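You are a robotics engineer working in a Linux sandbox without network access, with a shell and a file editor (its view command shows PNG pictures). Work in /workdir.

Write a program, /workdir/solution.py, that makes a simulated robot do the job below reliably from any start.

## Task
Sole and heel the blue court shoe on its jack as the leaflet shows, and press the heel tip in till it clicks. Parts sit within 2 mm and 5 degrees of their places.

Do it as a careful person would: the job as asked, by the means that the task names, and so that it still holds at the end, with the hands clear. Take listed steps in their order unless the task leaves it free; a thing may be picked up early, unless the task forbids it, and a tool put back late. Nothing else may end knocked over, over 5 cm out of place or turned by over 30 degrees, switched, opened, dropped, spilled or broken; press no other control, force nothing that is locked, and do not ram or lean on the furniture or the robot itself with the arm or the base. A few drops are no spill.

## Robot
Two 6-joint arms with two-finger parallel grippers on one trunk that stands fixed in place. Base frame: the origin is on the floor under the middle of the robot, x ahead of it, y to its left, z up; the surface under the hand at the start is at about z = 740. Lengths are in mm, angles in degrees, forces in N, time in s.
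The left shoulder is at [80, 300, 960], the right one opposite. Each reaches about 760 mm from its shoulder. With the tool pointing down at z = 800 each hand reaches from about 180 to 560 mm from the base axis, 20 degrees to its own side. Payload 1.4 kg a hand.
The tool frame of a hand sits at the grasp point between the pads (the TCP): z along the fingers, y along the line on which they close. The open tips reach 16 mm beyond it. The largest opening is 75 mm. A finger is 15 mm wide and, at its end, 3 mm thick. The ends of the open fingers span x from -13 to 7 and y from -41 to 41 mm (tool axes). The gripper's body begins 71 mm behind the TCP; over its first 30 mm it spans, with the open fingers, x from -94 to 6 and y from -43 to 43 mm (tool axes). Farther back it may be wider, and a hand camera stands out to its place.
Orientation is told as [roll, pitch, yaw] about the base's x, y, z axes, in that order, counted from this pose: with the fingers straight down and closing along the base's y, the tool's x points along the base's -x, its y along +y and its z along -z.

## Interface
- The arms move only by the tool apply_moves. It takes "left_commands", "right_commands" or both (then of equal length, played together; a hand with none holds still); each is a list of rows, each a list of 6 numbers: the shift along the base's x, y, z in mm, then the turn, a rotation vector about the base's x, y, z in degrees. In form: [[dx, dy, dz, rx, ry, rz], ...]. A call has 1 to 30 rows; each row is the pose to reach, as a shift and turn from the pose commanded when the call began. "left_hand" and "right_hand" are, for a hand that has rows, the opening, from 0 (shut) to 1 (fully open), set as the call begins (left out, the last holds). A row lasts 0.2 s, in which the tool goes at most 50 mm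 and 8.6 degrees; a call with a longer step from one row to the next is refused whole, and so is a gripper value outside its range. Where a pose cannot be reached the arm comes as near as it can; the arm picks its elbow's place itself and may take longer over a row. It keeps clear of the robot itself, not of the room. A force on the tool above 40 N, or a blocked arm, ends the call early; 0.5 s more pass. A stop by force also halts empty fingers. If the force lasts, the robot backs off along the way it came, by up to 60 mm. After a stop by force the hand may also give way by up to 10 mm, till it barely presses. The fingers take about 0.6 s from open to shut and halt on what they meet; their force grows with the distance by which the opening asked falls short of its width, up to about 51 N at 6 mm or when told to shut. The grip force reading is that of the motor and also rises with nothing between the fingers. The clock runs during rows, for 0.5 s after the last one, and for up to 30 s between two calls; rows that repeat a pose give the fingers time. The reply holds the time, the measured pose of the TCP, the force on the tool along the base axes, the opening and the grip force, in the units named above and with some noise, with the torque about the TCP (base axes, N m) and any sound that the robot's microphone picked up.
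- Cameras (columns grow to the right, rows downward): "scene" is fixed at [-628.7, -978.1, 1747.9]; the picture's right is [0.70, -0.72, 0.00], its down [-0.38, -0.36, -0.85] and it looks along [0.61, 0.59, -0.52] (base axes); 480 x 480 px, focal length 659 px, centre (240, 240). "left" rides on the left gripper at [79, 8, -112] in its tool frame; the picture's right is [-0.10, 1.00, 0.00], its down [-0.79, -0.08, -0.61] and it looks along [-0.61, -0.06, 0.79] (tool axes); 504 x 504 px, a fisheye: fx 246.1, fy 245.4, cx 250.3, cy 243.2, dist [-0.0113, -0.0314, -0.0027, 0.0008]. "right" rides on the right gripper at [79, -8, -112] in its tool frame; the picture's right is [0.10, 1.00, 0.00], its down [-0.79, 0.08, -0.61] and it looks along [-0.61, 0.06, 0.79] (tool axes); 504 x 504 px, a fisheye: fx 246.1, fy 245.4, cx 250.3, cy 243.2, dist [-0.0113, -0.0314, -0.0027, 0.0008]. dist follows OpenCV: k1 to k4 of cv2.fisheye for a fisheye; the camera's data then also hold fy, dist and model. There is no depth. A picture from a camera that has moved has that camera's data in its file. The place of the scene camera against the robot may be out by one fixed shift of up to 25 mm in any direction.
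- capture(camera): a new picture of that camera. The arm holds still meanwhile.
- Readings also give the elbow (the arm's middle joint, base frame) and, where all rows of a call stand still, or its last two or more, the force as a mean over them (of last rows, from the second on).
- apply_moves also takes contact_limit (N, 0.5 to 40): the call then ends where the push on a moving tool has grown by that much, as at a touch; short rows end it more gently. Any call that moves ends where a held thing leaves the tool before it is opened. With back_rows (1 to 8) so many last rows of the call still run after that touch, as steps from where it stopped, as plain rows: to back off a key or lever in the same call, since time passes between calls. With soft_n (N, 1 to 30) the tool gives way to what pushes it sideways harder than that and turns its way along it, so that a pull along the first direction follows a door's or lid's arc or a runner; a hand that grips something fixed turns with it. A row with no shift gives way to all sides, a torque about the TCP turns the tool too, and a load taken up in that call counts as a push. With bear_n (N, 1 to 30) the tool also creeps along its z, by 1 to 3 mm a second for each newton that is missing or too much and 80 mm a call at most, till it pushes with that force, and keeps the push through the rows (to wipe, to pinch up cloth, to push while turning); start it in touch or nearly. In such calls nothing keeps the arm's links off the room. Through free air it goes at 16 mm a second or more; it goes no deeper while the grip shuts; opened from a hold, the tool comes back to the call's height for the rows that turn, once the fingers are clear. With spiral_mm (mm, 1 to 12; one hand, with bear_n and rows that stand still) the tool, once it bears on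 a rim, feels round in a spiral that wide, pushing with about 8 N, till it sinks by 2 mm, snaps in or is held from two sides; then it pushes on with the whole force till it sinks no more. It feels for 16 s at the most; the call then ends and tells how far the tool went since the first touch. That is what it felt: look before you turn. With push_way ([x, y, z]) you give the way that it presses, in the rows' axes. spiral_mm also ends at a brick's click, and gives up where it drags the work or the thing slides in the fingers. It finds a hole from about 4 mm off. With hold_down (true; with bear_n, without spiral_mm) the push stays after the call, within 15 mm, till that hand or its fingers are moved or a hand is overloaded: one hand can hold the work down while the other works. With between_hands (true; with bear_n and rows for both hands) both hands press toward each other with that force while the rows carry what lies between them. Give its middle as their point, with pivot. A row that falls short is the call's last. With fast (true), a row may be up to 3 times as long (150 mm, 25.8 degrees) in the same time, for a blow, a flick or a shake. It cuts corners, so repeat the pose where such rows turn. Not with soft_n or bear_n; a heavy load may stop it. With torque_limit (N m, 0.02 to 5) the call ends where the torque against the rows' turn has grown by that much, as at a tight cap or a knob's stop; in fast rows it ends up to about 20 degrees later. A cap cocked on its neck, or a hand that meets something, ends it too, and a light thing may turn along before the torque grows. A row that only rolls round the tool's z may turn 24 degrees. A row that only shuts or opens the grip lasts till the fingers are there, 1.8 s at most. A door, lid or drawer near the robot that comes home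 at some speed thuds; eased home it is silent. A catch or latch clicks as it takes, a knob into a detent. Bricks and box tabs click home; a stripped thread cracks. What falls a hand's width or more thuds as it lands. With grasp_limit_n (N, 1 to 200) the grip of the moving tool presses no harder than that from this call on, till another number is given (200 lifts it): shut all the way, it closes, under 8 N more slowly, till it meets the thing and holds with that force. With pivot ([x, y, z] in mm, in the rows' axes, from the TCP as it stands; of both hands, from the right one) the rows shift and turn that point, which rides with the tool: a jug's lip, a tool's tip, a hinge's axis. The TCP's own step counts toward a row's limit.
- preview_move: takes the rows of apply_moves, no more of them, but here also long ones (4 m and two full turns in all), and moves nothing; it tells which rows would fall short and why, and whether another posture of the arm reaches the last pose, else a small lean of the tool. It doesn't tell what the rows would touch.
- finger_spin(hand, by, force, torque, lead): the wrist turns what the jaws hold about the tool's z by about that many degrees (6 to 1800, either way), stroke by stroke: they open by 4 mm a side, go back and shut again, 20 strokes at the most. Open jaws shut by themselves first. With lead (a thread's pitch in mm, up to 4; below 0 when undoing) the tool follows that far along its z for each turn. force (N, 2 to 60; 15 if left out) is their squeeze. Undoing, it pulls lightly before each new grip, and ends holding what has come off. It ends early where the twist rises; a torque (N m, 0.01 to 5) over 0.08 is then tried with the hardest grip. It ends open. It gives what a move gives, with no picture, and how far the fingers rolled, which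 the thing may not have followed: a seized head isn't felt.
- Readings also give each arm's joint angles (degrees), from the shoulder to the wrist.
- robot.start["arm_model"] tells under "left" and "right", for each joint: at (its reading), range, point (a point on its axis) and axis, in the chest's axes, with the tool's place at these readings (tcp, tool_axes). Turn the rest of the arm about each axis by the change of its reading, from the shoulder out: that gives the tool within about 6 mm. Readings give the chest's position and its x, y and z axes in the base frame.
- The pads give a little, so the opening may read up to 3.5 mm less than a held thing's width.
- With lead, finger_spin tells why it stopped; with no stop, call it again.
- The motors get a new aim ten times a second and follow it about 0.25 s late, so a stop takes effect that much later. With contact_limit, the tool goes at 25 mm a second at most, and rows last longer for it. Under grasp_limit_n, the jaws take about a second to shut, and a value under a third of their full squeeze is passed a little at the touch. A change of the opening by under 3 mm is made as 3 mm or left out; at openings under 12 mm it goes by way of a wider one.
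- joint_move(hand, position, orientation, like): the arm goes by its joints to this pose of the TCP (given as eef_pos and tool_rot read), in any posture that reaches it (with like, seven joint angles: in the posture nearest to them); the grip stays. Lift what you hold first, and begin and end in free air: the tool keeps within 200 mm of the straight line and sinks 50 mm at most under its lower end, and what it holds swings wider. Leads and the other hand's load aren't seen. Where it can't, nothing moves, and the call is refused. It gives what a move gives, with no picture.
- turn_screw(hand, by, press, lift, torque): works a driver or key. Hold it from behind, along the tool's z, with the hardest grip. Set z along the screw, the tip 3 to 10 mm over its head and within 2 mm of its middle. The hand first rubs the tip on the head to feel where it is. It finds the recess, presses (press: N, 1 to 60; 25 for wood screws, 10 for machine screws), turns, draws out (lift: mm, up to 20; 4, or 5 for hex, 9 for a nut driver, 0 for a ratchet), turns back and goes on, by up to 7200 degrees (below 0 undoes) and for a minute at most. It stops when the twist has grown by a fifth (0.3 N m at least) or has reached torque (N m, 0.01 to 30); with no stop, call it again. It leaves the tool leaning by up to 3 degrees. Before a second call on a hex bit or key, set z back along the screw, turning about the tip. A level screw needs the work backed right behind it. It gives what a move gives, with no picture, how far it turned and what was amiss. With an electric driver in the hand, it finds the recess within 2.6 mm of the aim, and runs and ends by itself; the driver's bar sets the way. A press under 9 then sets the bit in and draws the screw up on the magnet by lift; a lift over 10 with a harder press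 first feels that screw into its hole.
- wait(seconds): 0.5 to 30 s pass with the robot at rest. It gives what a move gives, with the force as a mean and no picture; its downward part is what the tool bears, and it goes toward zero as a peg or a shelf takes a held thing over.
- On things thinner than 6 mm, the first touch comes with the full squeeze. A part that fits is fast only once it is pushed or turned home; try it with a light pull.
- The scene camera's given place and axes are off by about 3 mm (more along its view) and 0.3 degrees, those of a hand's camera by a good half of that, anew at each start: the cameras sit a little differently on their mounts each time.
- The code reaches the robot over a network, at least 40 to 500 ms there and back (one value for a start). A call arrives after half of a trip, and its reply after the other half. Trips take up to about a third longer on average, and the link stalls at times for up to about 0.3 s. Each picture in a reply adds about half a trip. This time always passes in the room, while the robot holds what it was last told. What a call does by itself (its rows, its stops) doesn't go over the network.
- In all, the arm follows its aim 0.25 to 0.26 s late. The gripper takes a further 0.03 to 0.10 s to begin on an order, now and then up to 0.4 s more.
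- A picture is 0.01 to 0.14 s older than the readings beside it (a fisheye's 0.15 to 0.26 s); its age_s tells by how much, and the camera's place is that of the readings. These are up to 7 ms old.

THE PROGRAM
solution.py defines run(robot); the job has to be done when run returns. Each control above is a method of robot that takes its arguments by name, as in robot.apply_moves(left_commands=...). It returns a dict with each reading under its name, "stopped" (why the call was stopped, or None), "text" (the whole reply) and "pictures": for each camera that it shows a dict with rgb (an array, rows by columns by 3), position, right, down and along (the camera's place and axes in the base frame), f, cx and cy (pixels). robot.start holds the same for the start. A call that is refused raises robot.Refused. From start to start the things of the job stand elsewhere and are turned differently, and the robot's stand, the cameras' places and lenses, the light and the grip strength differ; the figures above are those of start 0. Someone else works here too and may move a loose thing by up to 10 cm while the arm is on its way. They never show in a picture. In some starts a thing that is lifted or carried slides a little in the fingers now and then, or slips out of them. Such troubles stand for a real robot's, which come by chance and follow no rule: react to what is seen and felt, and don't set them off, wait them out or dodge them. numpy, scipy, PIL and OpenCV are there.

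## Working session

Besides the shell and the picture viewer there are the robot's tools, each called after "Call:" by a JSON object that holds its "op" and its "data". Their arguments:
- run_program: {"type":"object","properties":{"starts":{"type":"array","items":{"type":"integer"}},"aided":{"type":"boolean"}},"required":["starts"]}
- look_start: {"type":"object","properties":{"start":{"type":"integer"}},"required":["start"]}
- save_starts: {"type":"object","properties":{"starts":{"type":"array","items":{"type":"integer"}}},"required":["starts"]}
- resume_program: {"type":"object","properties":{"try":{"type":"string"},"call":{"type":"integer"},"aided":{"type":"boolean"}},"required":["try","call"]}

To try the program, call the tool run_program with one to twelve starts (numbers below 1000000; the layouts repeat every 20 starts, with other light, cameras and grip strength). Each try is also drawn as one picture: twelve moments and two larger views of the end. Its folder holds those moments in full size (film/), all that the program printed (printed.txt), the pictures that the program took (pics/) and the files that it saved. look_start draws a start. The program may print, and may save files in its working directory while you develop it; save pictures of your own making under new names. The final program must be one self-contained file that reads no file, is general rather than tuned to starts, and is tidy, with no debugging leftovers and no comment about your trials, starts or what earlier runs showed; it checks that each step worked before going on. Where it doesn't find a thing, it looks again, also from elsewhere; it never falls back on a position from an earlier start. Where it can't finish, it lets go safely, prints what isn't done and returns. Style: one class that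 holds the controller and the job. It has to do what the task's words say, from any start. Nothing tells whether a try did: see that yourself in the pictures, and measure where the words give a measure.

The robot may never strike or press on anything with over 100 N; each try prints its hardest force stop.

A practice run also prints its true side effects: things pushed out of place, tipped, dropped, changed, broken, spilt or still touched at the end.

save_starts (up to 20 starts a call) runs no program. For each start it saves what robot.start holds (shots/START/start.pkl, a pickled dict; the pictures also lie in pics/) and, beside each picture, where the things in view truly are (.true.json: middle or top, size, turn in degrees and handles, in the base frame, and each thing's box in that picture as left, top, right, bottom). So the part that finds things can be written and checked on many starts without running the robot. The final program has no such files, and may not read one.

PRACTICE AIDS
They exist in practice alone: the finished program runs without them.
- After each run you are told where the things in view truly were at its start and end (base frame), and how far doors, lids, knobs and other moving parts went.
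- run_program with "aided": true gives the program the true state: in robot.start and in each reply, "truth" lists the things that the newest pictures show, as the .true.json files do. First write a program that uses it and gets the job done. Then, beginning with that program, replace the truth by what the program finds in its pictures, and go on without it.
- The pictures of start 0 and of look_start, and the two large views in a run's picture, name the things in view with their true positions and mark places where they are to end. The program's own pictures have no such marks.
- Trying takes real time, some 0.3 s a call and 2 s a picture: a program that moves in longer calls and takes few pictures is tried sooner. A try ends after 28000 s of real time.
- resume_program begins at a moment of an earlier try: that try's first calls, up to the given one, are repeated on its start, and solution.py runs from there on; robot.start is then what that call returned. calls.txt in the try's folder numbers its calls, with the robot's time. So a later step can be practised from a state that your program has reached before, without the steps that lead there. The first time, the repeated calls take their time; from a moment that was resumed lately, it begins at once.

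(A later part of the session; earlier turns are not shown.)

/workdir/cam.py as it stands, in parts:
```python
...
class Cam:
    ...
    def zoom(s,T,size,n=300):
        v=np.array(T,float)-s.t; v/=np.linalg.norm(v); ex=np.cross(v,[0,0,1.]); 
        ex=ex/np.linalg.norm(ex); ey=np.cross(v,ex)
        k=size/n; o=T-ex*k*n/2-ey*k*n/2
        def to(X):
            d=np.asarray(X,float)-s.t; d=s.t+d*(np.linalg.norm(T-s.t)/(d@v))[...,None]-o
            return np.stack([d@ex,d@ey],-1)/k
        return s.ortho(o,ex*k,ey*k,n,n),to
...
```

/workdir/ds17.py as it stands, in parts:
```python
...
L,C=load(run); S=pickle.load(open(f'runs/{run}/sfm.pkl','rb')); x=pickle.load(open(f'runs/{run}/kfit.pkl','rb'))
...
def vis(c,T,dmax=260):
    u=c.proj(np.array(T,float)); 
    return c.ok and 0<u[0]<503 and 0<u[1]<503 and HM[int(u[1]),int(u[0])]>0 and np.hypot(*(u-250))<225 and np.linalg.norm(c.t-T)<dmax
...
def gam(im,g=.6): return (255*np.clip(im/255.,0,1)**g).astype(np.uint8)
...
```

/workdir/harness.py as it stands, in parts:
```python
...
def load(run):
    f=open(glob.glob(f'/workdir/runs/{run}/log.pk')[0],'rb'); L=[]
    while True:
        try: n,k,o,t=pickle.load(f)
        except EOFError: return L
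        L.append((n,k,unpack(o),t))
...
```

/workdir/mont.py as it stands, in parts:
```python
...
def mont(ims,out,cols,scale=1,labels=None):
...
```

```bash
cd /workdir && cat ba2.py mont.py fingerfit.py; python3 -c "
import pickle,numpy as np
np.set_printoptions(precision=2,suppress=True,linewidth=200)
p,poses,cams=pickle.load(open('model1.pkl','rb'))
for k,v in p.items(): print(k,np.array(v))
"
```

```text
import os,sys; os.environ['OMP_NUM_THREADS']='1'; os.environ['OPENBLAS_NUM_THREADS']='1'
from cam import *
import scipy.sparse as sp
np.set_printoptions(suppress=True,precision=2,linewidth=200)
run='004_start17'
L,C=load(run); S=pickle.load(open(f'runs/{run}/sfm.pkl','rb'))
arms={h:Arm(L[0][2]['arm_model'][h]) for h in ('left','right')}
Rs,ts,X,ci,pi,U,SZ=[S[k].copy() for k in ('Rs','ts','X','ci','pi','U','SZ')]; n=len(C); nP=len(X)
def grav(a,q):
    p,R,P,A=a.fk(q,True)
    com=[((P[1]+P[2])/2,1.4,1),((P[2]+P[3])/2,1.0,2),(P[4],.5,3),(p+R@[-44,0,-110],1.0,5)]
    return np.array([sum(np.cross(c-P[j],[0,0,-9.81*m])@A[j] for c,m,k in com if k>=j) for j in range(6)])/1000
prev={h:None for h in arms}
for c in C:
    a=arms[c.h]; q=np.radians(np.array(c.read[c.h+'_joint angles'])[IDX]); pr,Rr=np.array(c.read[c.h+'_eef_pos']),rpy(c.read[c.h+'_tool_rot'])
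    c.q=a.ik(pr,Rr,q)[0]; p,R=a.fk(c.q); c.mt=R.T@(c.t-p); c.mR=R.T@c.R; c.g=grav(a,c.q)
    c.dq=np.zeros(6) if prev[c.h] is None else np.sign(c.q-prev[c.h]); prev[c.h]=c.q
NK=40
SIG=np.r_[[2.]*6,[.3,.1,.1,.5,1,1],[.2]*6,[2]*3,[.2]*3,[float(sys.argv[1])]*3,[float(sys.argv[1])/8]*3,[float(sys.argv[2])]*6,[float(sys.argv[3])]*4]
def model(c,k):
    q=c.q+np.radians(k[:6]+k[6:12]*c.g+k[12:18]*c.dq+k[30:36]*(c.q-[.4,.5,1.5,.6,1.6,.5]))
    p,R=arms[c.h].fk(q); t=p+R@(c.mt+k[18:21]); Rc=R@rod(np.radians(k[21:24]))@c.mR
    G=rod(np.radians(k[27:30])); o=arms[c.h].pt[0]
    return G@(t-o)+o+k[24:27],G@Rc
K=np.zeros((2,NK)); hi=np.array([c.h=='right' for c in C]).astype(int)
def skew(v):
    z=0*v[:,0]; return np.stack([np.stack([z,-v[:,2],v[:,1]],1),np.stack([v[:,2],z,-v[:,0]],1),np.stack([-v[:,1],v[:,0],z],1)],1)
N=6*n+2*NK; c0=C[0]
def pj(Xc):
    u=c0.projc(Xc); k=K[hi[ci],36:]; m=(u-c0.c)/246
    return u+k[:,:2]+m*(k[:,2:3]+k[:,3:4]*(m*m).sum(1,keepdims=True))*2,m
for it in range(22):
    sc=.6
    D=X[pi]-ts[ci]; Xc=np.einsum('ni,nij->nj',D,Rs[ci]); u,m=pj(Xc); r=u-U; e=np.linalg.norm(r,axis=1)
    Jc=np.stack([(c0.projc(Xc+d*1e-3)-c0.projc(Xc))/1e-3 for d in np.eye(3)],-1); JX=np.einsum('nkj,nij->nki',Jc,Rs[ci]); JR=JX@skew(D)
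    w=(Xc[:,2]>20)/(1+(e/sc)**2)**(1 if it<12 else 1.5)/np.maximum(1,SZ/4)/.3**2*(e<4)
    Ji=np.concatenate([np.tile(np.eye(2),(len(ci),1,1)),2*m[:,:,None],2*(m*(m*m).sum(1,keepdims=True))[:,:,None]],2)
    Jv=np.concatenate([-JX,JR,Ji,JX],2)*np.sqrt(w)[:,None,None]
    cols=np.concatenate([ci[:,None]*6+np.arange(6),6*n+hi[ci][:,None]*NK+36+np.arange(4),N+pi[:,None]*3+np.arange(3)],1)
    J=sp.coo_matrix((Jv.ravel(),(np.repeat(np.arange(2*len(ci)),13),np.repeat(cols,2,0).ravel())),shape=(2*len(ci),N+3*nP)).tocsr()
    H=(J.T@J).tocsc(); g=-J.T@(r*np.sqrt(w)[:,None]).ravel(); Hcc=H[:N,:N].toarray(); Hcp=H[:N,N:]
    Wp=np.r_[[1/.3]*3,[1/np.radians(.06)]*3]; RES=[]
    for i,c in enumerate(C):
        k=K[hi[i]]; t,R=model(c,k); rr=np.r_[ts[i]-t,logR(Rs[i]@R.T)]; Jk=np.zeros((6,N)); Jk[:,6*i:6*i+6]=np.eye(6); RES.append(rr)
        for j in range(36):
            k2=k.copy(); k2[j]+=1e-3; t2,R2=model(c,k2); M=R2@R.T; Jk[:,6*n+hi[i]*NK+j]=-np.r_[t2-t,M[2,1],M[0,2],M[1,0]]/1e-3
        Jk*=Wp[:,None]; Hcc+=Jk.T@Jk; g[:N]-=Jk.T@(rr*Wp)
    Hcc[6*n:,6*n:]+=np.diag(np.tile(SIG**-2.,2)); g[6*n:N]-=(K/SIG**2).ravel()
    Hp=np.zeros((nP,3,3)); np.add.at(Hp,pi,np.einsum('nki,nkj->nij',Jv[:,:,10:],Jv[:,:,10:])); Hi=sp.block_diag(list(np.linalg.inv(Hp+1e-4*np.eye(3)))).tocsr()
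    A=Hcc-(Hcp@Hi@Hcp.T).toarray(); dc=np.linalg.solve(A,g[:N]-Hcp@(Hi@g[N:])); dp=Hi@(g[N:]-Hcp.T@dc)
    K+=dc[6*n:].reshape(2,NK); d=dc[:6*n].reshape(n,6); ts+=d[:,:3]; Rs=np.array([rod(a)@b for a,b in zip(d[:,3:],Rs)]); X+=dp.reshape(-1,3)
print('med',np.median(e),'pose res',np.std(RES,0)*[1,1,1,57.3,57.3,57.3])
sd=np.sqrt(np.diag(np.linalg.inv(A)))[6*n:].reshape(2,NK)
for k in list(K)+[sd[0]]: print('off',k[:6],'comp',k[6:12],'back',k[12:18],'\n  mount',k[18:24],'base',k[24:30],'gain',k[30:36],'intr',k[36:])
pickle.dump(dict(Rs=Rs,ts=ts,X=X,K=K,e=e),open(f'runs/{run}/ba2.pkl','wb'))
import cv2,numpy as np
def mont(ims,out,cols,scale=1,labels=None):
    ims=[cv2.imread(f) if isinstance(f,str) else np.ascontiguousarray(f[...,::-1]) for f in ims]
    ims=[cv2.resize(i,None,fx=scale,fy=scale,interpolation=cv2.INTER_CUBIC if scale>1 else cv2.INTER_AREA) for i in ims]
    w=max(i.shape[1] for i in ims);h=max(i.shape[0] for i in ims)
    rows=(len(ims)+cols-1)//cols
    M=np.zeros((h*rows,w*cols,3),np.uint8)
    for k,i in enumerate(ims):
        if labels is not None: cv2.putText(i,str(labels[k]),(3,16),0,.55,(0,255,255),2)
        M[(k//cols)*h:(k//cols)*h+i.shape[0],(k%cols)*w:(k%cols)*w+i.shape[1]]=i
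    cv2.imwrite(out,M)
from cam import *
from core import *
import offfit; from offfit import visible
from mont import mont
np.set_printoptions(suppress=True,precision=2,linewidth=200)
m=np.zeros((504,504),np.uint8); m[:296]=255; m[252:,265:304]=0; offfit.HM=m
def fingers(F,opening):
    P=[]
    for sg in (1,-1):
        R=np.array([[[f[1],f[3],f[0]],[f[1],f[4],f[0]],[f[2],f[5],f[0]],[f[2],f[6],f[0]]] for f in F])
        R[...,1]=sg*(R[...,1]+opening/2)
        P.append(loft(R if sg>0 else R[:,::-1]))
    return mesh(P)
# z, x near, x far, y inner near, y outer near, y outer far, y inner far
F=np.array([[-58,6.5,-68,4,20,20,0],[-13,6.5,-30,.5,7,7,0],[16,6.5,-4.5,0,2.6,2.6,0]],float)
sets=[]
def tocam(c,read,h):
    p,R=np.array(read[h+'_eef_pos']),rpy(read[h+'_tool_rot']); c.t=R.T@(c.t-p); c.R=R.T@c.R; c.op=read[h+'_opening']; c.G=gradients(c.rgb); c.h=h; return c
for s in range(20):
    d=pickle.load(open(f'shots/{s}/start.pkl','rb'))
    for h in ('left','right'): sets.append([tocam(Cam(d['pictures'][h]),d,h)])
for h in ('left','right'):
    print(h,np.mean([s[0].t for s in sets if s[0].h==h],0),np.std([s[0].t for s in sets if s[0].h==h],0)); mR=np.mean([s[0].R for s in sets if s[0].h==h],0); print(mR.T.round(4).tolist(),np.std([s[0].R for s in sets if s[0].h==h],0).max())
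    U,_,V=np.linalg.svd(mR); 
    for s in sets:
        if s[0].h==h: s[0].t=np.array([79,8 if h=='left' else -8,-112.]); s[0].R=U@V
L,C=load('005_start17'); sets.append([tocam(c,c.read,'right') for c in C[:4]])
for c in sets[-1]: c.t=sets[1][0].t.copy(); c.R=sets[1][0].R.copy()
I=(np.zeros(3),np.eye(3)); X=np.zeros((len(sets),6)); F0=F.copy()
for sg in (4,3,3,2,2,1.5,1.5,1,1,1,1,1):
    N=F.size+6*len(sets); H=np.zeros((N,N)); g=np.zeros(N); st=[]
    cache={}
    for j,S in enumerate(sets):
        a=F.size+6*j+np.arange(6); pw=np.r_[[1/1.5**2]*3,[1/.003**2]*3]; H[a,a]+=pw; g[a]-=pw*X[j]
        for c in S:
            key=round(c.op,1)
            if key not in cache:
                M=fingers(F,key); cache[key]=M,np.array([(fingers(F+1e-6*e.reshape(F.shape),key).P-M.P)/1e-6 for e in np.eye(F.size)])
            M,dP=cache[key]; i,u,n,w,sil=visible(c,M,I,[]); lo,hi=neighbours(u,n)
            s,q=match_edges(c.G,u,n,sg,(lo/2,hi/2) if sg<1.6 else None); w=w*q/(1+(s/(sg*.7))**2)**2*np.where(sil,1,.1)*(5 if len(S)>1 else 1); st.append(s[(q>.3)&sil])
            D=M.P[i]-c.t; Xc=D@c.R; J=np.stack([((c.projc(Xc+1e-3*e)-u)*n).sum(1)/1e-3 for e in np.eye(3)],1)@c.R.T
            JJ=np.c_[-J,-np.cross(D,J),np.einsum('pnj,nj->np',dP[:,i],J)]; cols=np.r_[a,np.arange(F.size)]
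            H[np.ix_(cols,cols)]+=JJ.T@(JJ*w[:,None]); g[cols]+=JJ.T@(w*s)
    pw=np.full(F.shape,.5); pw[:,5]=100; pw[0,0]=100; pw[:,2]=3; pw=pw.ravel(); a=np.arange(F.size); H[a,a]+=pw; g[a]-=pw*(F-F0).ravel()
    d=np.linalg.solve(H,g); F+=d[:F.size].reshape(F.shape); dx=d[F.size:].reshape(-1,6); X+=dx
    for S,x in zip(sets,dx):
        for c in S: c.t=c.t+x[:3]; c.R=rod(x[3:])@c.R
    print(sg,np.median(np.abs(np.concatenate(st))).round(2),end='; ')
print();print(F.round(1).tolist()); print(X[0:40:2].mean(0),X[1:40:2].mean(0),X[:40].std(0)*[1,1,1,57,57,57]); print(X[34:36],X[-1])
ims=[]
for c in (sets[0][0],sets[7][0],sets[-1][0],sets[-1][2]):
    M=fingers(F,c.op); i,u,n,w,sil=visible(c,M,I,[])
    im=cv2.resize((255*(c.rgb[195:310,130:370]/255.)**.55).astype(np.uint8),None,fx=3,fy=3,interpolation=cv2.INTER_CUBIC)
    for x,y in ((u-[130,195])*3+1).round().astype(int): cv2.circle(im,(x,y),1,(255,0,0),-1)
    ims.append(im)
mont(ims,'v/a.png',2)
insole [[-189.97   -9.04]
 [-184.19  -10.72]
 [-180.99  -12.72]
 [-178.16  -15.21]
 [-173.91  -16.8 ]
 [-170.56  -17.41]
 [-168.14  -17.19]
 [-162.66  -19.29]
 [-159.32  -21.33]
 [-155.92  -22.15]
 [-153.13  -24.18]
 [-151.68  -23.42]
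 [-150.19  -23.01]
 [-147.74  -23.76]
 [-143.96  -23.69]
 [-140.32  -24.29]
 [-137.35  -26.13]
 [-135.04  -26.68]
 [-132.19  -27.75]
 [-126.11  -25.42]
 [-117.76  -25.68]
 [-114.86  -26.14]
 [-112.3   -25.22]
 [-108.21  -24.68]
 [-106.97  -23.86]
 [-104.42  -23.04]
 [-101.05  -21.47]
 [ -95.77  -22.9 ]
 [ -94.33  -21.27]
 [ -91.75  -20.99]
 [ -89.15  -19.28]
 [ -86.62  -18.41]
 [ -82.4   -16.8 ]
 [ -78.4   -15.86]
 [ -76.49  -15.65]
 [ -74.4   -17.35]
 [ -72.79  -17.51]
 [ -68.77  -16.66]
 [ -67.75  -16.69]
 [ -61.51  -14.23]
 [ -59.19  -14.49]
 [ -57.86  -14.22]
 [ -56.3   -14.75]
 [ -54.    -15.39]
 [ -49.54  -14.94]
 [ -46.89  -13.93]
 [ -41.88  -13.29]
 [ -40.08  -12.13]
 [ -31.41  -13.17]
 [ -29.42  -13.86]
 [ -27.14  -14.86]
 [ -25.55  -13.98]
 [ -19.14  -12.57]
 [ -16.47  -12.58]
 [ -11.1   -13.86]
 [  -8.36  -11.92]
 [ -13.19  -13.87]
 [ -11.17  -11.78]
 [  -9.21  -12.01]
 [  -8.36  -11.05]
 [ -10.74  -13.38]
 [  -6.65  -13.55]
 [  -0.81   -8.7 ]
 [  -7.91  -10.78]
 [  -5.92   -9.42]
 [  -8.45   -7.81]
 [  -9.     -9.56]
 [  -9.69   -8.69]
 [  -7.82   -5.02]
 [ -10.73   -4.15]
 [ -12.     -2.64]
 [ -14.11   -0.09]
 [  -9.17    2.75]
 [  -7.47    6.31]
 [  -4.3     9.97]
 [  -8.25   11.77]
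 [ -11.47   13.14]
 [ -13.11   12.88]
 [ -14.34   13.9 ]
 [ -17.82   14.37]
 [ -21.14   13.32]
 [ -22.5    12.53]
 [ -27.59   12.38]
 [ -29.11   11.34]
 [ -30.01   12.51]
 [ -32.14   13.33]
 [ -40.     12.93]
 [ -47.79    9.58]
 [ -49.12   10.24]
 [ -51.5    10.26]
 [ -54.36   10.86]
 [ -57.24   10.22]
 [ -62.14   10.71]
 [ -66.5     8.07]
 [ -71.79    6.98]
 [ -74.8     8.36]
 [ -79.45    9.91]
 [ -85.26    9.79]
 [ -88.84   11.43]
 [ -91.92   12.34]
 [ -93.81   13.68]
 [ -97.09   15.65]
 [-100.52   18.18]
 [-107.31   19.07]
 [-110.7    20.75]
 [-113.26   21.28]
 [-118.65   25.46]
 [-126.23   27.26]
 [-128.43   26.17]
 [-134.03   26.82]
 [-135.42   27.98]
 [-138.4    27.99]
 [-139.7    28.55]
 [-142.42   28.09]
 [-143.97   27.8 ]
 [-145.73   27.56]
 [-147.55   26.97]
 [-151.53   25.74]
 [-154.47   25.93]
 [-156.38   26.54]
 [-159.35   26.07]
 [-162.01   26.81]
 [-165.97   25.24]
 [-168.98   24.77]
 [-170.47   22.9 ]
 [-176.27   20.66]
 [-182.03   21.32]
 [-186.35   19.91]
 [-190.81   16.2 ]
 [-194.16   12.12]
 [-194.15   -3.94]
 [-193.95   -4.97]]
shank [[-118.08   -6.69]
 [-114.73  -10.16]
 [-109.92  -11.55]
 [ -95.    -12.87]
 [ -78.    -13.89]
 [ -59.97  -13.17]
 [ -45.    -11.68]
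 [ -32.    -12.01]
 [ -12.    -12.15]
 [   7.57  -12.17]
 [  13.07   -7.03]
 [  13.25    7.11]
 [   7.6    12.25]
 [ -12.     12.23]
 [ -31.97   11.29]
 [ -44.79    8.19]
 [ -59.9     6.05]
 [ -78.      5.4 ]
 [ -95.05    6.35]
 [-111.87    7.88]
 [-118.04    5.32]]
sole [[-210.48   -9.91]
 [-210.38  -14.92]
 [-205.02  -22.68]
 [-198.45  -25.98]
 [-189.25  -29.23]
 [-179.37  -32.71]
 [-169.31  -35.67]
 [-159.16  -37.82]
 [-149.14  -39.51]
 [-139.09  -40.97]
 [-126.99  -41.03]
 [-117.97  -40.1 ]
 [-109.01  -38.48]
 [ -98.95  -36.72]
 [ -88.98  -34.09]
 [ -79.04  -31.72]
 [ -66.    -31.04]
 [ -51.97  -29.83]
 [ -38.01  -28.36]
 [ -22.    -27.85]
 [ -10.    -28.33]
 [  -0.03  -27.78]
 [   7.94  -25.85]
 [  16.54  -22.71]
 [  23.8   -16.14]
 [  27.13   -7.39]
 [  26.82    0.  ]
 [  27.02    7.38]
 [  23.68   16.06]
 [  16.53   22.72]
 [   7.91   25.74]
 [  -0.02   27.87]
 [ -10.     28.29]
 [ -21.97   27.89]
 [ -37.98   26.33]
 [ -51.96   24.57]
 [ -61.97   23.62]
 [ -70.     23.19]
 [ -78.09   23.55]
 [ -89.17   27.03]
 [ -99.14   31.15]
 [-109.28   34.78]
 [-119.33   38.49]
 [-127.15   40.92]
 [-139.02   42.56]
 [-148.99   42.31]
 [-158.97   41.79]
 [-168.96   40.91]
 [-178.89   39.05]
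 [-188.71   36.6 ]
 [-197.51   34.56]
 [-204.51   31.9 ]
 [-209.75   25.89]
 [-210.7    19.97]]
rim [[-210.41   -9.88]
 [-208.68  -14.04]
 [-203.45  -20.88]
 [-197.74  -24.44]
 [-188.73  -27.73]
 [-178.96  -31.37]
 [-169.02  -34.57]
 [-158.98  -36.91]
 [-149.02  -38.68]
 [-139.06  -40.41]
 [-127.    -40.89]
 [-117.98  -40.04]
 [-109.02  -38.41]
 [ -98.95  -36.71]
 [ -88.98  -34.13]
 [ -79.1   -31.31]
 [ -66.03  -30.64]
 [ -52.01  -29.37]
 [ -38.04  -27.72]
 [ -22.    -27.47]
 [ -10.01  -27.76]
 [  -0.2   -26.77]
 [   7.55  -24.68]
 [  15.67  -21.53]
 [  21.49  -14.68]
 [  25.35   -6.95]
 [  26.28    0.  ]
 [  25.42    6.98]
 [  21.5    14.68]
 [  15.62   21.48]
 [   7.62   24.81]
 [  -0.19   26.68]
 [ -10.02   27.69]
 [ -21.96   27.52]
 [ -37.96   26.13]
 [ -51.89   24.07]
 [ -61.91   23.07]
 [ -70.     22.53]
 [ -78.2    23.06]
 [ -89.14   27.15]
 [ -99.05   31.38]
 [-109.11   35.2 ]
 [-119.19   38.82]
 [-127.19   40.65]
 [-139.05   42.03]
 [-148.96   41.62]
 [-158.9    41.  ]
 [-168.83   39.93]
 [-178.71   37.85]
 [-188.57   35.4 ]
 [-197.72   35.17]
 [-204.6    31.99]
 [-209.64   25.84]
 [-210.23   19.94]]
cork [[-199.14   -4.96]
 [-196.25  -10.76]
 [-190.1   -16.09]
 [-181.52  -19.76]
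 [-171.41  -22.91]
 [-161.43  -25.37]
 [-151.46  -27.06]
 [-142.48  -28.45]
 [-136.5   -26.71]
 [-131.73  -21.58]
 [-129.94  -14.55]
 [-130.05   -4.68]
 [-129.91    7.26]
 [-130.22   17.08]
 [-133.36   24.34]
 [-137.46   28.38]
 [-143.54   30.09]
 [-153.48   29.68]
 [-164.48   29.11]
 [-174.49   27.56]
 [-184.93   25.29]
 [-192.82   21.81]
 [-199.15   14.38]
 [-199.11    4.34]]
tread [[-202.     -3.98]
 [-200.39  -10.32]
 [-194.36  -17.03]
 [-186.17  -21.95]
 [-176.13  -25.59]
 [-164.98  -26.95]
 [-153.    -27.41]
 [-143.96  -27.95]
 [-137.32  -25.91]
 [-131.91  -21.82]
 [-129.28  -14.36]
 [-129.46   -4.12]
 [-129.45    7.92]
 [-130.23   18.98]
 [-134.47   24.79]
 [-138.58   27.9 ]
 [-144.26   30.  ]
 [-153.02   30.68]
 [-164.98   31.39]
 [-176.25   31.23]
 [-186.75   28.63]
 [-195.67   23.83]
 [-201.85   15.75]
 [-201.92    5.82]]
arch [-126.74  -31.74   39.54]
pins [[-181.88    2.69]
 [-147.9     2.69]
 [ -95.89   -3.14]]
hole [2.42]
slot [6.28 4.29]
rimz [2.54]
pinr [1.98 1.11 1.36]
pintop [50.65 50.81 34.56]
post [ 6.05  4.07  4.7   3.13 38.92 41.75  1.96]
t_shank [0.05]
t_cork [0.06]
t_sole [3.98]
t_tread [0.]
t_heel [31.75]
t_plate [0.4]
t_tip [ 7.78 11.26  1.51]
heel [[-29.08 -12.55  27.2   27.97  27.42   0.8 ]
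 [-24.5   -1.15  23.53  22.9   23.25   0.87]
 [-21.26  -0.71  20.26  19.44  20.16   0.83]
 [-18.79  -0.33  17.86  16.5   17.97   0.87]
 [-18.06 -10.    16.86  17.52  16.97   0.75]]
plate [-18.31 -10.29  16.89  17.54  17.05   0.76]
tip [[-19.54  -5.14  15.96  16.81  16.43   0.81]
 [-18.11  -4.72  16.43  16.9   16.63   0.83]]
```

```bash
cd /workdir && cat > /tmp/s1.py <<'E'
import sys; sys.path.insert(0,'/workdir')
from harness import *
from mont import mont
for s in sys.argv[1:]:
    L=load(f'011_start{s}'); ims=[];lab=[]
    for n,k,o,t in L:
        if n=='capture':
            for h,p in o['pictures'].items(): ims.append(p['rgb'][::-1,::-1]); lab.append(f'{len(ims)-1} {h} {t}')
    mont(ims,f'v/s{s}.png',5,.8,lab)
E
python3 /tmp/s1.py 0 1 2 3 4 8 11 12 14 16 17 18
```

```text
(no output)
```

View /workdir/v/s0.png

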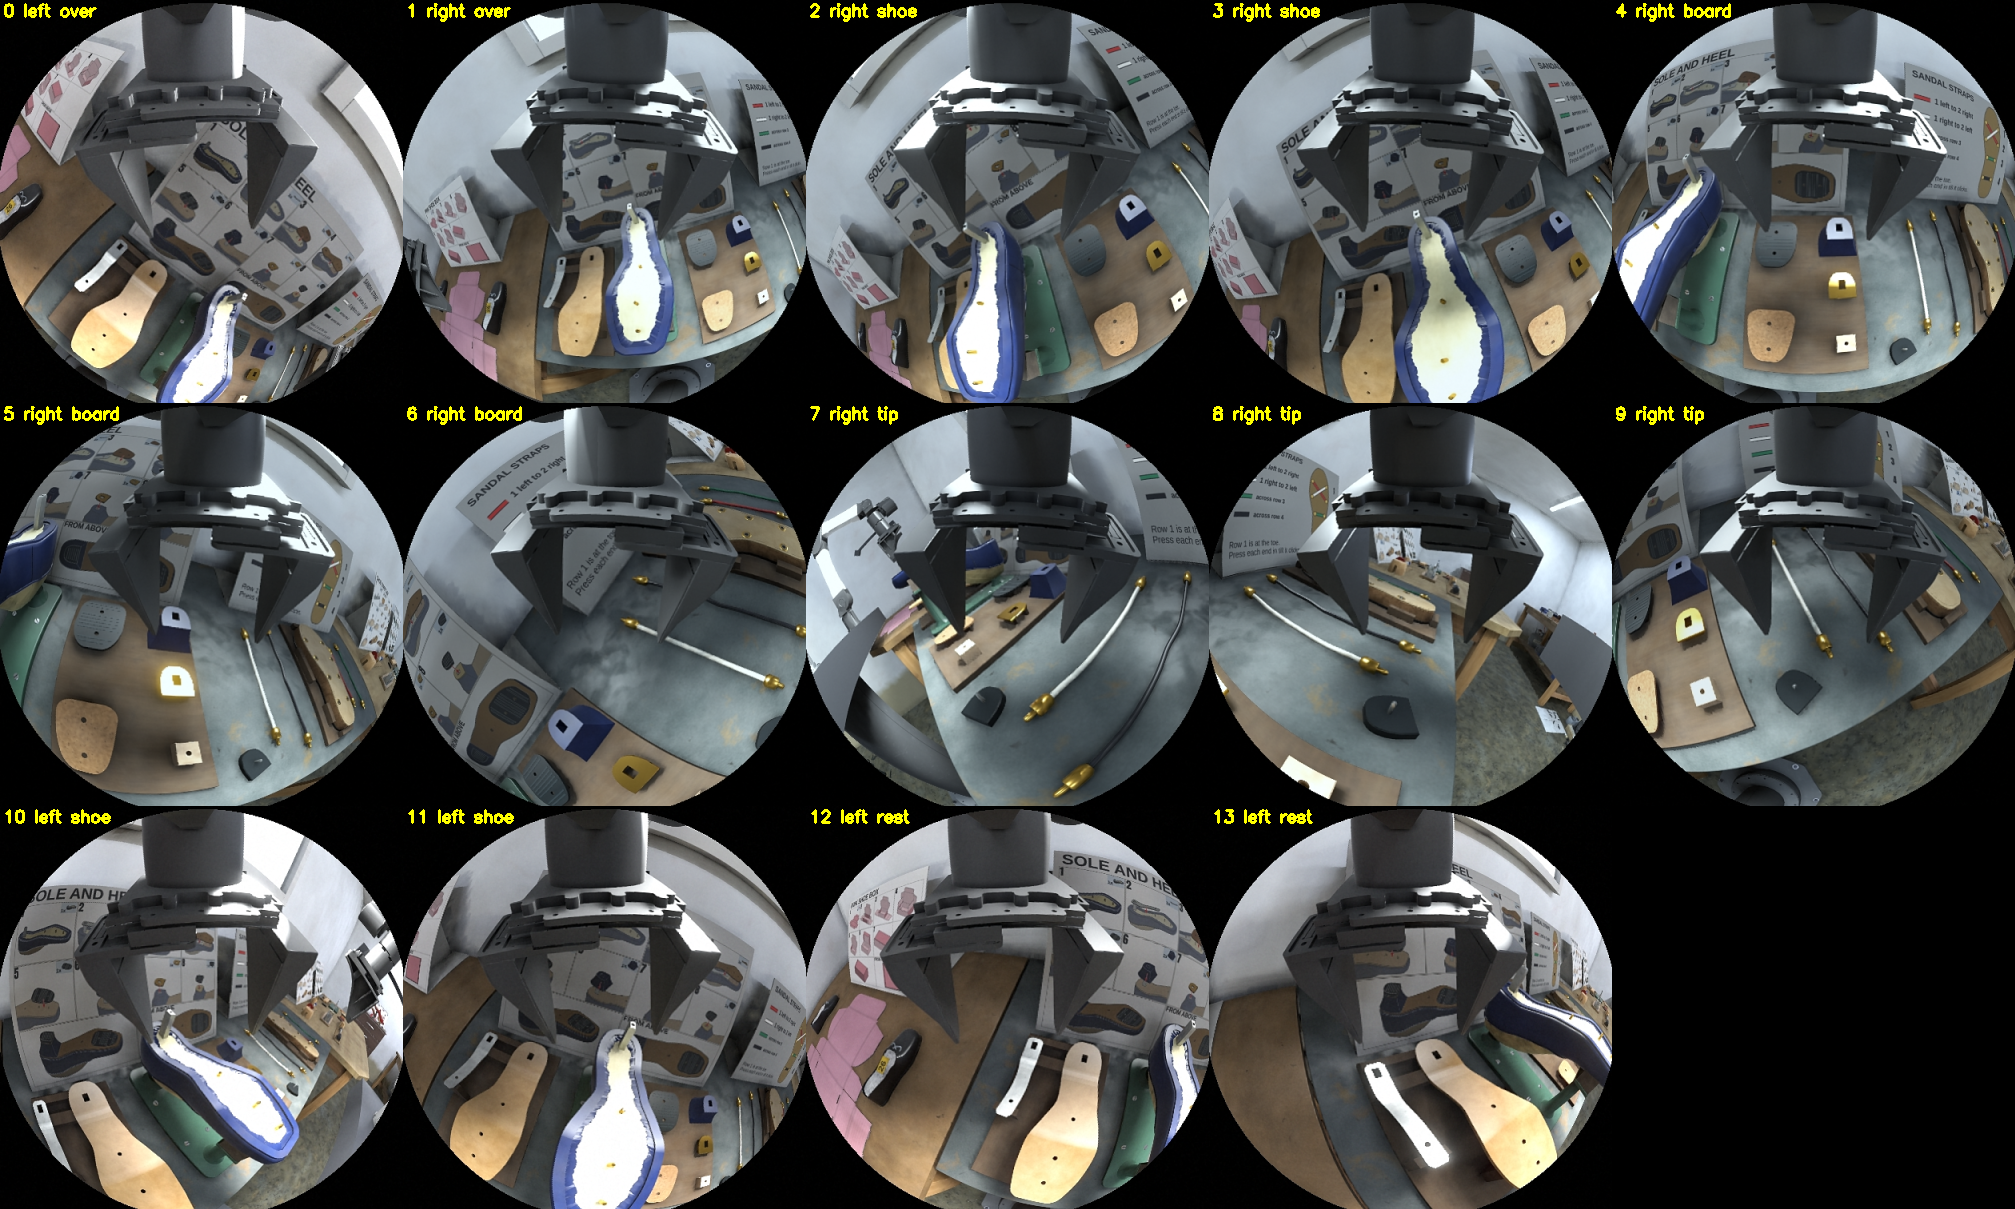

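View /workdir/v/s14.png

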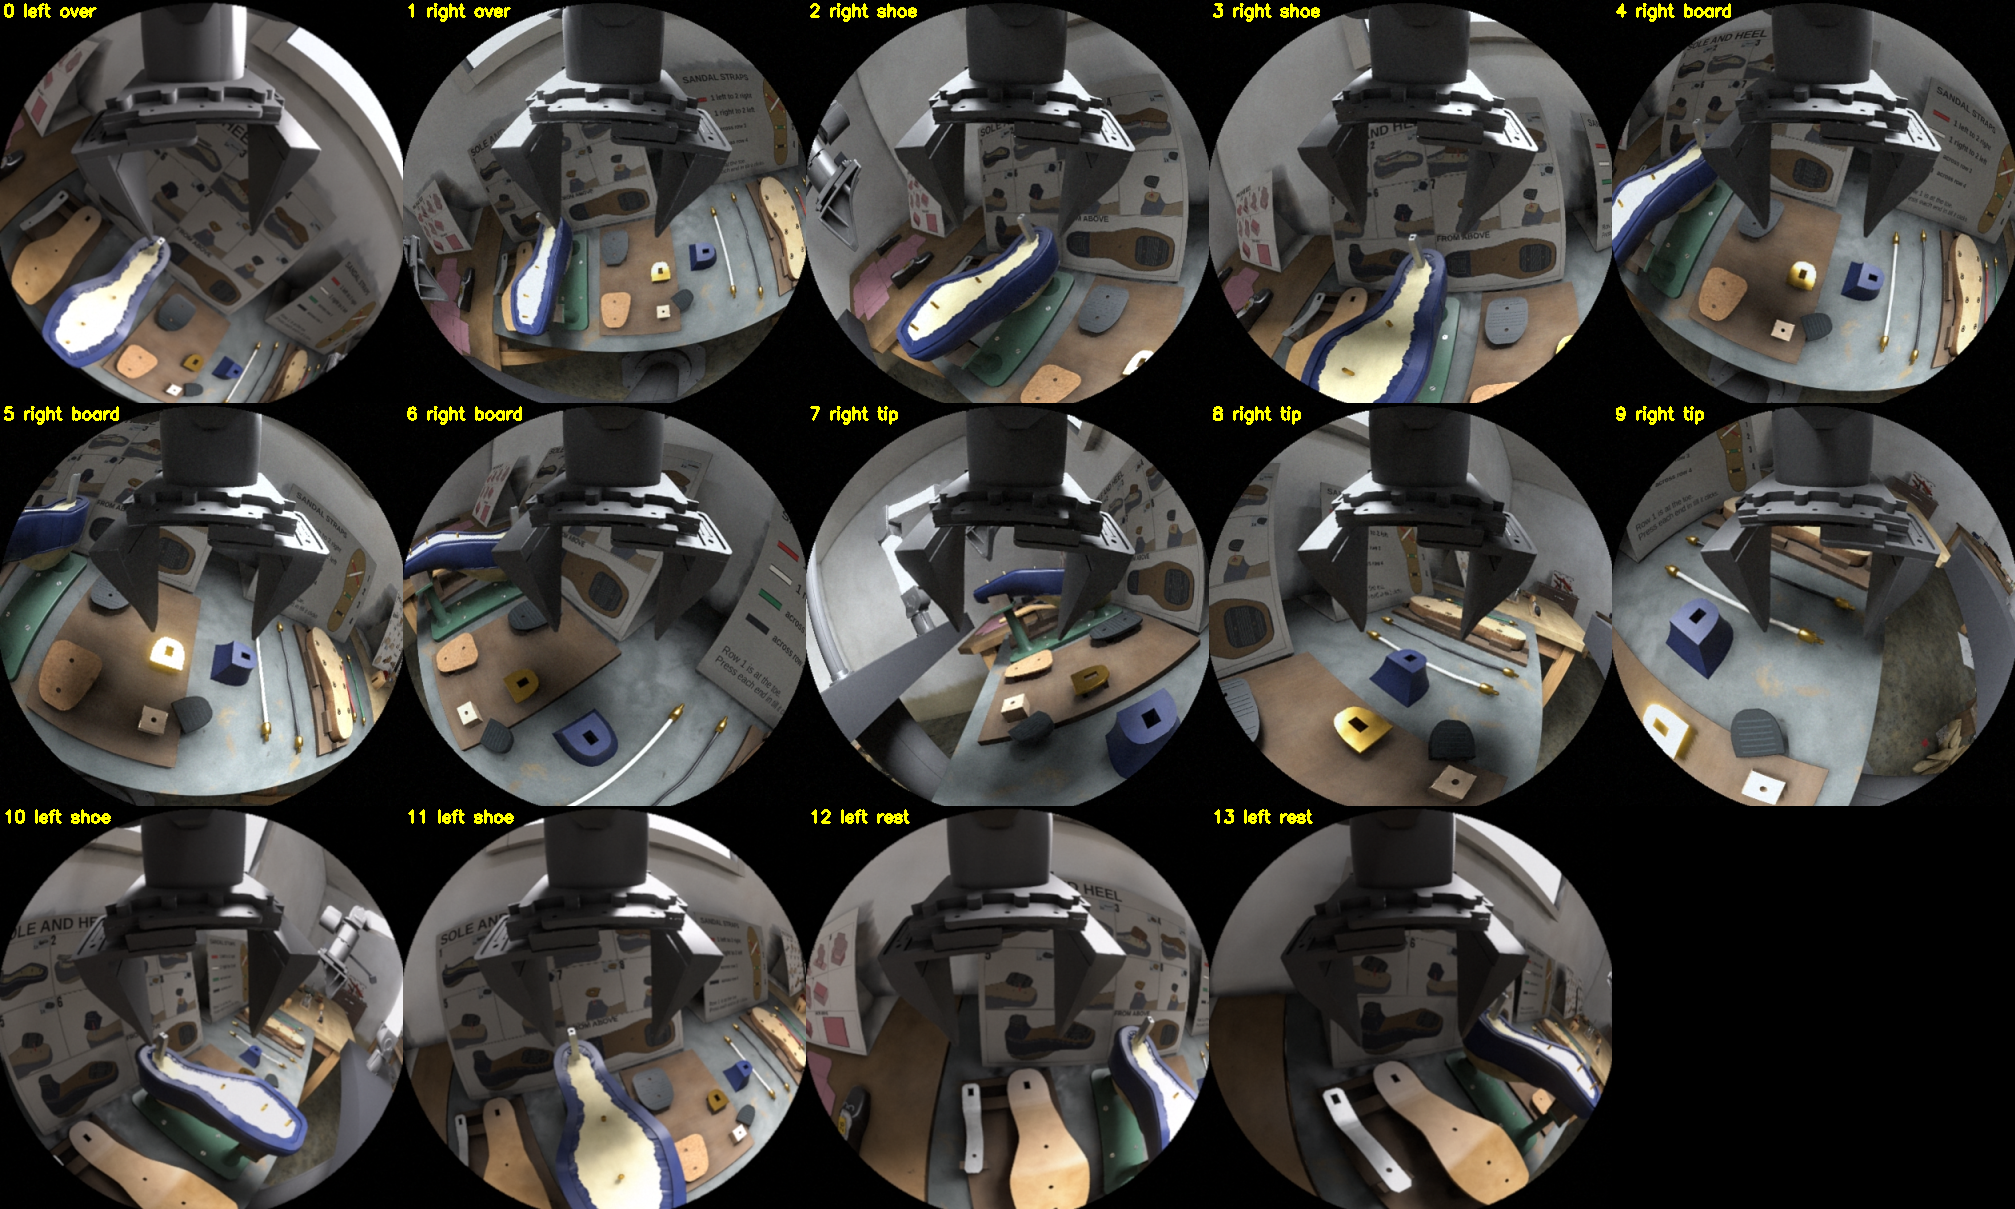

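```bash
cd /workdir && python3 - <<'E'
from harness import *
L=load('011_start14')
T={}
for n,k,o,t in L:
    for x in o.get('truth',[]): T[x['name']]=x
for k,v in T.items():
    print({a:b for a,b in v.items() if a not in('box','boxes')})
o=[l for l in L if l[0]=='capture'][0][2]
print(o.keys()); print({k:v for k,v in o['pictures']['left'].items() if k!='rgb'})
o=[l for l in L if l[0]=='apply_moves'][0][2]
print({k:v for k,v in o.items() if k!='truth'})
import pickle
p,poses,cams=pickle.load(open('model1.pkl','rb'))
for k,v in poses.items(): print(k,v[0],v[1][2])
E
cat build.py; ls runs/011_start14
```

```text
{'name': 'steel shank', 'centre': [443.0, 331.0, 779.0], 'size': [131.0, 25.0, 39.0], 'yaw': -171.0, 'tilt': 0, 'foot_top_z': [760.0, 799.0]}
{'name': 'leather sole', 'centre': [416.0, 248.0, 782.0], 'size': [237.0, 84.0, 44.0], 'yaw': -171.0, 'tilt': 0, 'foot_top_z': [760.0, 804.0]}
{'name': 'cork filler', 'centre': [355.0, 21.0, 759.0], 'size': [69.0, 58.0, 2.0], 'yaw': 178.0, 'tilt': 0, 'foot_top_z': [758.0, 760.0]}
{'name': 'rubber tread', 'centre': [484.0, 16.0, 760.0], 'size': [73.0, 59.0, 4.0], 'yaw': 178.0, 'tilt': 0, 'foot_top_z': [758.0, 761.0]}
{'name': 'block heel', 'centre': [435.0, -158.0, 756.0], 'size': [56.0, 56.0, 32.0], 'yaw': 84.0, 'tilt': 0, 'foot_top_z': [740.0, 772.0]}
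{'name': 'heel plate', 'centre': [419.0, -70.0, 759.0], 'size': [35.0, 36.0, 3.0], 'yaw': 178.0, 'tilt': 0, 'foot_top_z': [758.0, 761.0]}
{'name': 'heel tip', 'centre': [360.0, -107.0, 750.0], 'size': [35.0, 35.0, 20.0], 'yaw': 121.0, 'tilt': 12, 'foot_top_z': [736.0, 764.0]}
{'name': 'sole rest', 'centre': [412.0, 273.0, 770.0], 'size': [240.0, 140.0, 60.0], 'yaw': -171.0, 'tilt': 0, 'foot_top_z': [740.0, 800.0]}
{'name': 'cork sandal sole', 'centre': [435.0, -369.0, 760.0], 'size': [246.0, 90.0, 24.0], 'yaw': 0.0, 'tilt': 0, 'foot_top_z': [748.0, 772.0]}
{'name': 'black strap', 'centre': [435.0, -264.0, 743.0], 'corners': [[337.0, -264.0, 746.0], [337.0, -264.0, 746.0], [533.0, -264.0, 746.0], [533.0, -264.0, 746.0]], 'top_z': 746.0}
{'name': 'black strap end', 'centre': [324.0, -264.0, 746.0], 'size': [12.0, 12.0, 26.0], 'yaw': -90.0, 'tilt': 90, 'foot_top_z': [739.0, 753.0]}
{'name': 'white strap', 'centre': [435.0, -205.0, 744.0], 'corners': [[360.0, -204.0, 746.0], [360.0, -204.0, 746.0], [510.0, -204.0, 746.0], [510.0, -204.0, 746.0]], 'top_z': 746.0}
{'name': 'white strap end', 'centre': [347.0, -204.0, 746.0], 'size': [12.0, 12.0, 26.0], 'yaw': -90.0, 'tilt': 90, 'foot_top_z': [739.0, 753.0]}
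{'name': 'unsoled court shoe', 'centre': [425.0, 121.0, 830.0], 'size': [237.0, 83.0, 132.0], 'yaw': -180.0, 'tilt': 0, 'foot_top_z': [764.0, 896.0]}
{'name': 'leaflet', 'centre': [646.0, 120.0, 873.0], 'size': [420.0, 193.0, 265.0], 'yaw': -90.0, 'tilt': 0, 'foot_top_z': [740.0, 1005.0]}
{'name': 'parts board', 'centre': [421.0, -22.0, 752.0], 'size': [156.0, 240.0, 24.0], 'yaw': -92.0, 'tilt': 0, 'foot_top_z': [740.0, 764.0]}
{'name': 'tagged party shoe', 'centre': [390.0, 550.0, 760.0], 'size': [167.0, 60.0, 40.0], 'yaw': -2.0, 'tilt': 0, 'foot_top_z': [740.0, 780.0]}
{'name': 'pink shoe box right inner wall', 'centre': [198.0, 576.0, 741.0], 'handles': [[198.0, 553.0, 741.0]], 'moves': 'turns', 'axis': [-1.0, 0.0, 0.0], 'pivot': [198.0, 607.0, 741.0], 'now': 0.0, 'shut_open': [90.0, 0.0]}
dict_keys(['stopped', 'text', 'taken', 'truth', 'pictures'])
{'position': array([ 386.9,  110.9, 1115.9]), 'right': array([-0.42,  0.76, -0.49]), 'down': array([0.56, 0.65, 0.52]), 'along': array([ 0.71, -0.05, -0.7 ]), 'f': 246.1, 'cx': 250.3, 'cy': 243.2, 'fy': 245.4, 'dist': array([-0.01, -0.03, -0.  ,  0.  ]), 'model': 'fisheye', 'age_s': 0.161}
{'stopped': None, 'text': "clock: 2.4\nleft_eef_pos: [480.6, 100.5, 1017.0]\nleft_tool_rot: [-29.0, 3.7, 33.4]\nleft_wrist_force: [-3.8, 0.8, -1.4]\nleft_ft_torque: [0.02, -0.03, 0.04]\nleft_opening: 75.0\nleft_finger_force: 0.0\nleft_joint angles: [13.7, 31.9, 0.0, 61.6, 66.5, 68.2, 52.0]\nleft_elbow: [214.8, 262.0, 1184.0]\nright_eef_pos: [397.9, -303.1, 884.1]\nright_tool_rot: [-0.3, -0.3, 0.0]\nright_wrist_force: [-0.4, -0.2, -0.6]\nright_ft_torque: [0.0, -0.01, -0.01]\nright_opening: 75.0\nright_finger_force: 0.0\nright_joint angles: [-0.3, 26.7, 0.0, 93.5, 59.5, 90.3, -0.3]\nright_elbow: [199.0, -301.0, 1196.1]\nleft joints allow a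 turn about the tool's z of: [180.0, -60.0]\nchest position: [0.0, -0.0, 959.9]\nchest axes: [[1.0, 0.0, 0.0], [0.0, 1.0, 0.0], [0.0, 0.0, 1.0]]", 'clock': 2.4, 'left_eef_pos': [480.6, 100.5, 1017.0], 'left_tool_rot': [-29.0, 3.7, 33.4], 'left_wrist_force': [-3.8, 0.8, -1.4], 'left_ft_torque': [0.02, -0.03, 0.04], 'left_opening': 75.0, 'left_finger_force': 0.0, 'left_joint angles': [13.7, 31.9, 0.0, 61.6, 66.5, 68.2, 52.0], 'left_elbow': [214.8, 262.0, 1184.0], 'right_eef_pos': [397.9, -303.1, 884.1], 'right_tool_rot': [-0.3, -0.3, 0.0], 'right_wrist_force': [-0.4, -0.2, -0.6], 'right_ft_torque': [0.0, -0.01, -0.01], 'right_opening': 75.0, 'right_finger_force': 0.0, 'right_joint angles': [-0.3, 26.7, 0.0, 93.5, 59.5, 90.3, -0.3], 'right_elbow': [199.0, -301.0, 1196.1], "left joints allow a turn about the tool's z of": [180.0, -60.0], 'chest position': [0.0, -0.0, 959.9], 'chest axes': [[1.0, 0.0, 0.0], [0.0, 1.0, 0.0], [0.0, 0.0, 1.0]], 'pictures': {}}
shoe [515.71  20.17 842.39] [-0.01 -0.    1.  ]
sole [497.89 144.16 756.06] [-0.01 -0.    1.  ]
shank [508.1  223.39 760.07] [-0.01 -0.    1.  ]
cork [520.23 -98.26 718.25] [-0.01  0.    1.  ]
tread [ 651.01 -100.23  713.72] [-0. -0.  1.]
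plate [ 424.37 -186.1   721.57] [ 0.01 -0.    1.  ]
heel [ 498.72 -185.97  740.94] [-0. -0.  1.]
tip [ 513.47 -252.63  715.64] [ 0.56 -0.01  0.83]
import glob
open('/workdir/cobbler.py','w').write(''.join(open(f).read() for f in sorted(glob.glob('/workdir/src/[a-z]_*.py'))))
calls.txt
film
film.png
log.pk
pics
printed.txt
solution.py
```

```bash
cd /workdir && cat > /tmp/f2.py <<'E'
import sys; sys.path.insert(0,'/workdir')
from ds17 import *
from offfit import *
p,pose,cams=pickle.load(open('model1.pkl','rb'))
for c,(t,R) in zip(C,cams): c.t,c.R=t,R
ims=[];lab=[]
for k,loc,size in (('cork',[-164,0,40],90),('tread',[-165,0,46],90),('plate',[0,0,38],55),('shank',[-5,0,0],55),('tip',[0,0,42],55)):
    T=pose[k][0]+pose[k][1]@np.array(loc,float)
    cs=[(np.linalg.norm(c.t-T)*(1+(c.t-T)[2]/np.linalg.norm(c.t-T)),i) for i,c in enumerate(C) if vis(c,T)]
    for _,i in sorted(cs)[:8:2]:
        ims.append(gam(C[i].zoom(T,size,360)[0],.7)); lab.append(f'{k} {i}')
mont(ims,'v/a.png',4,1,lab)
E
python3 /tmp/f2.py
```

```text
(no output)
```

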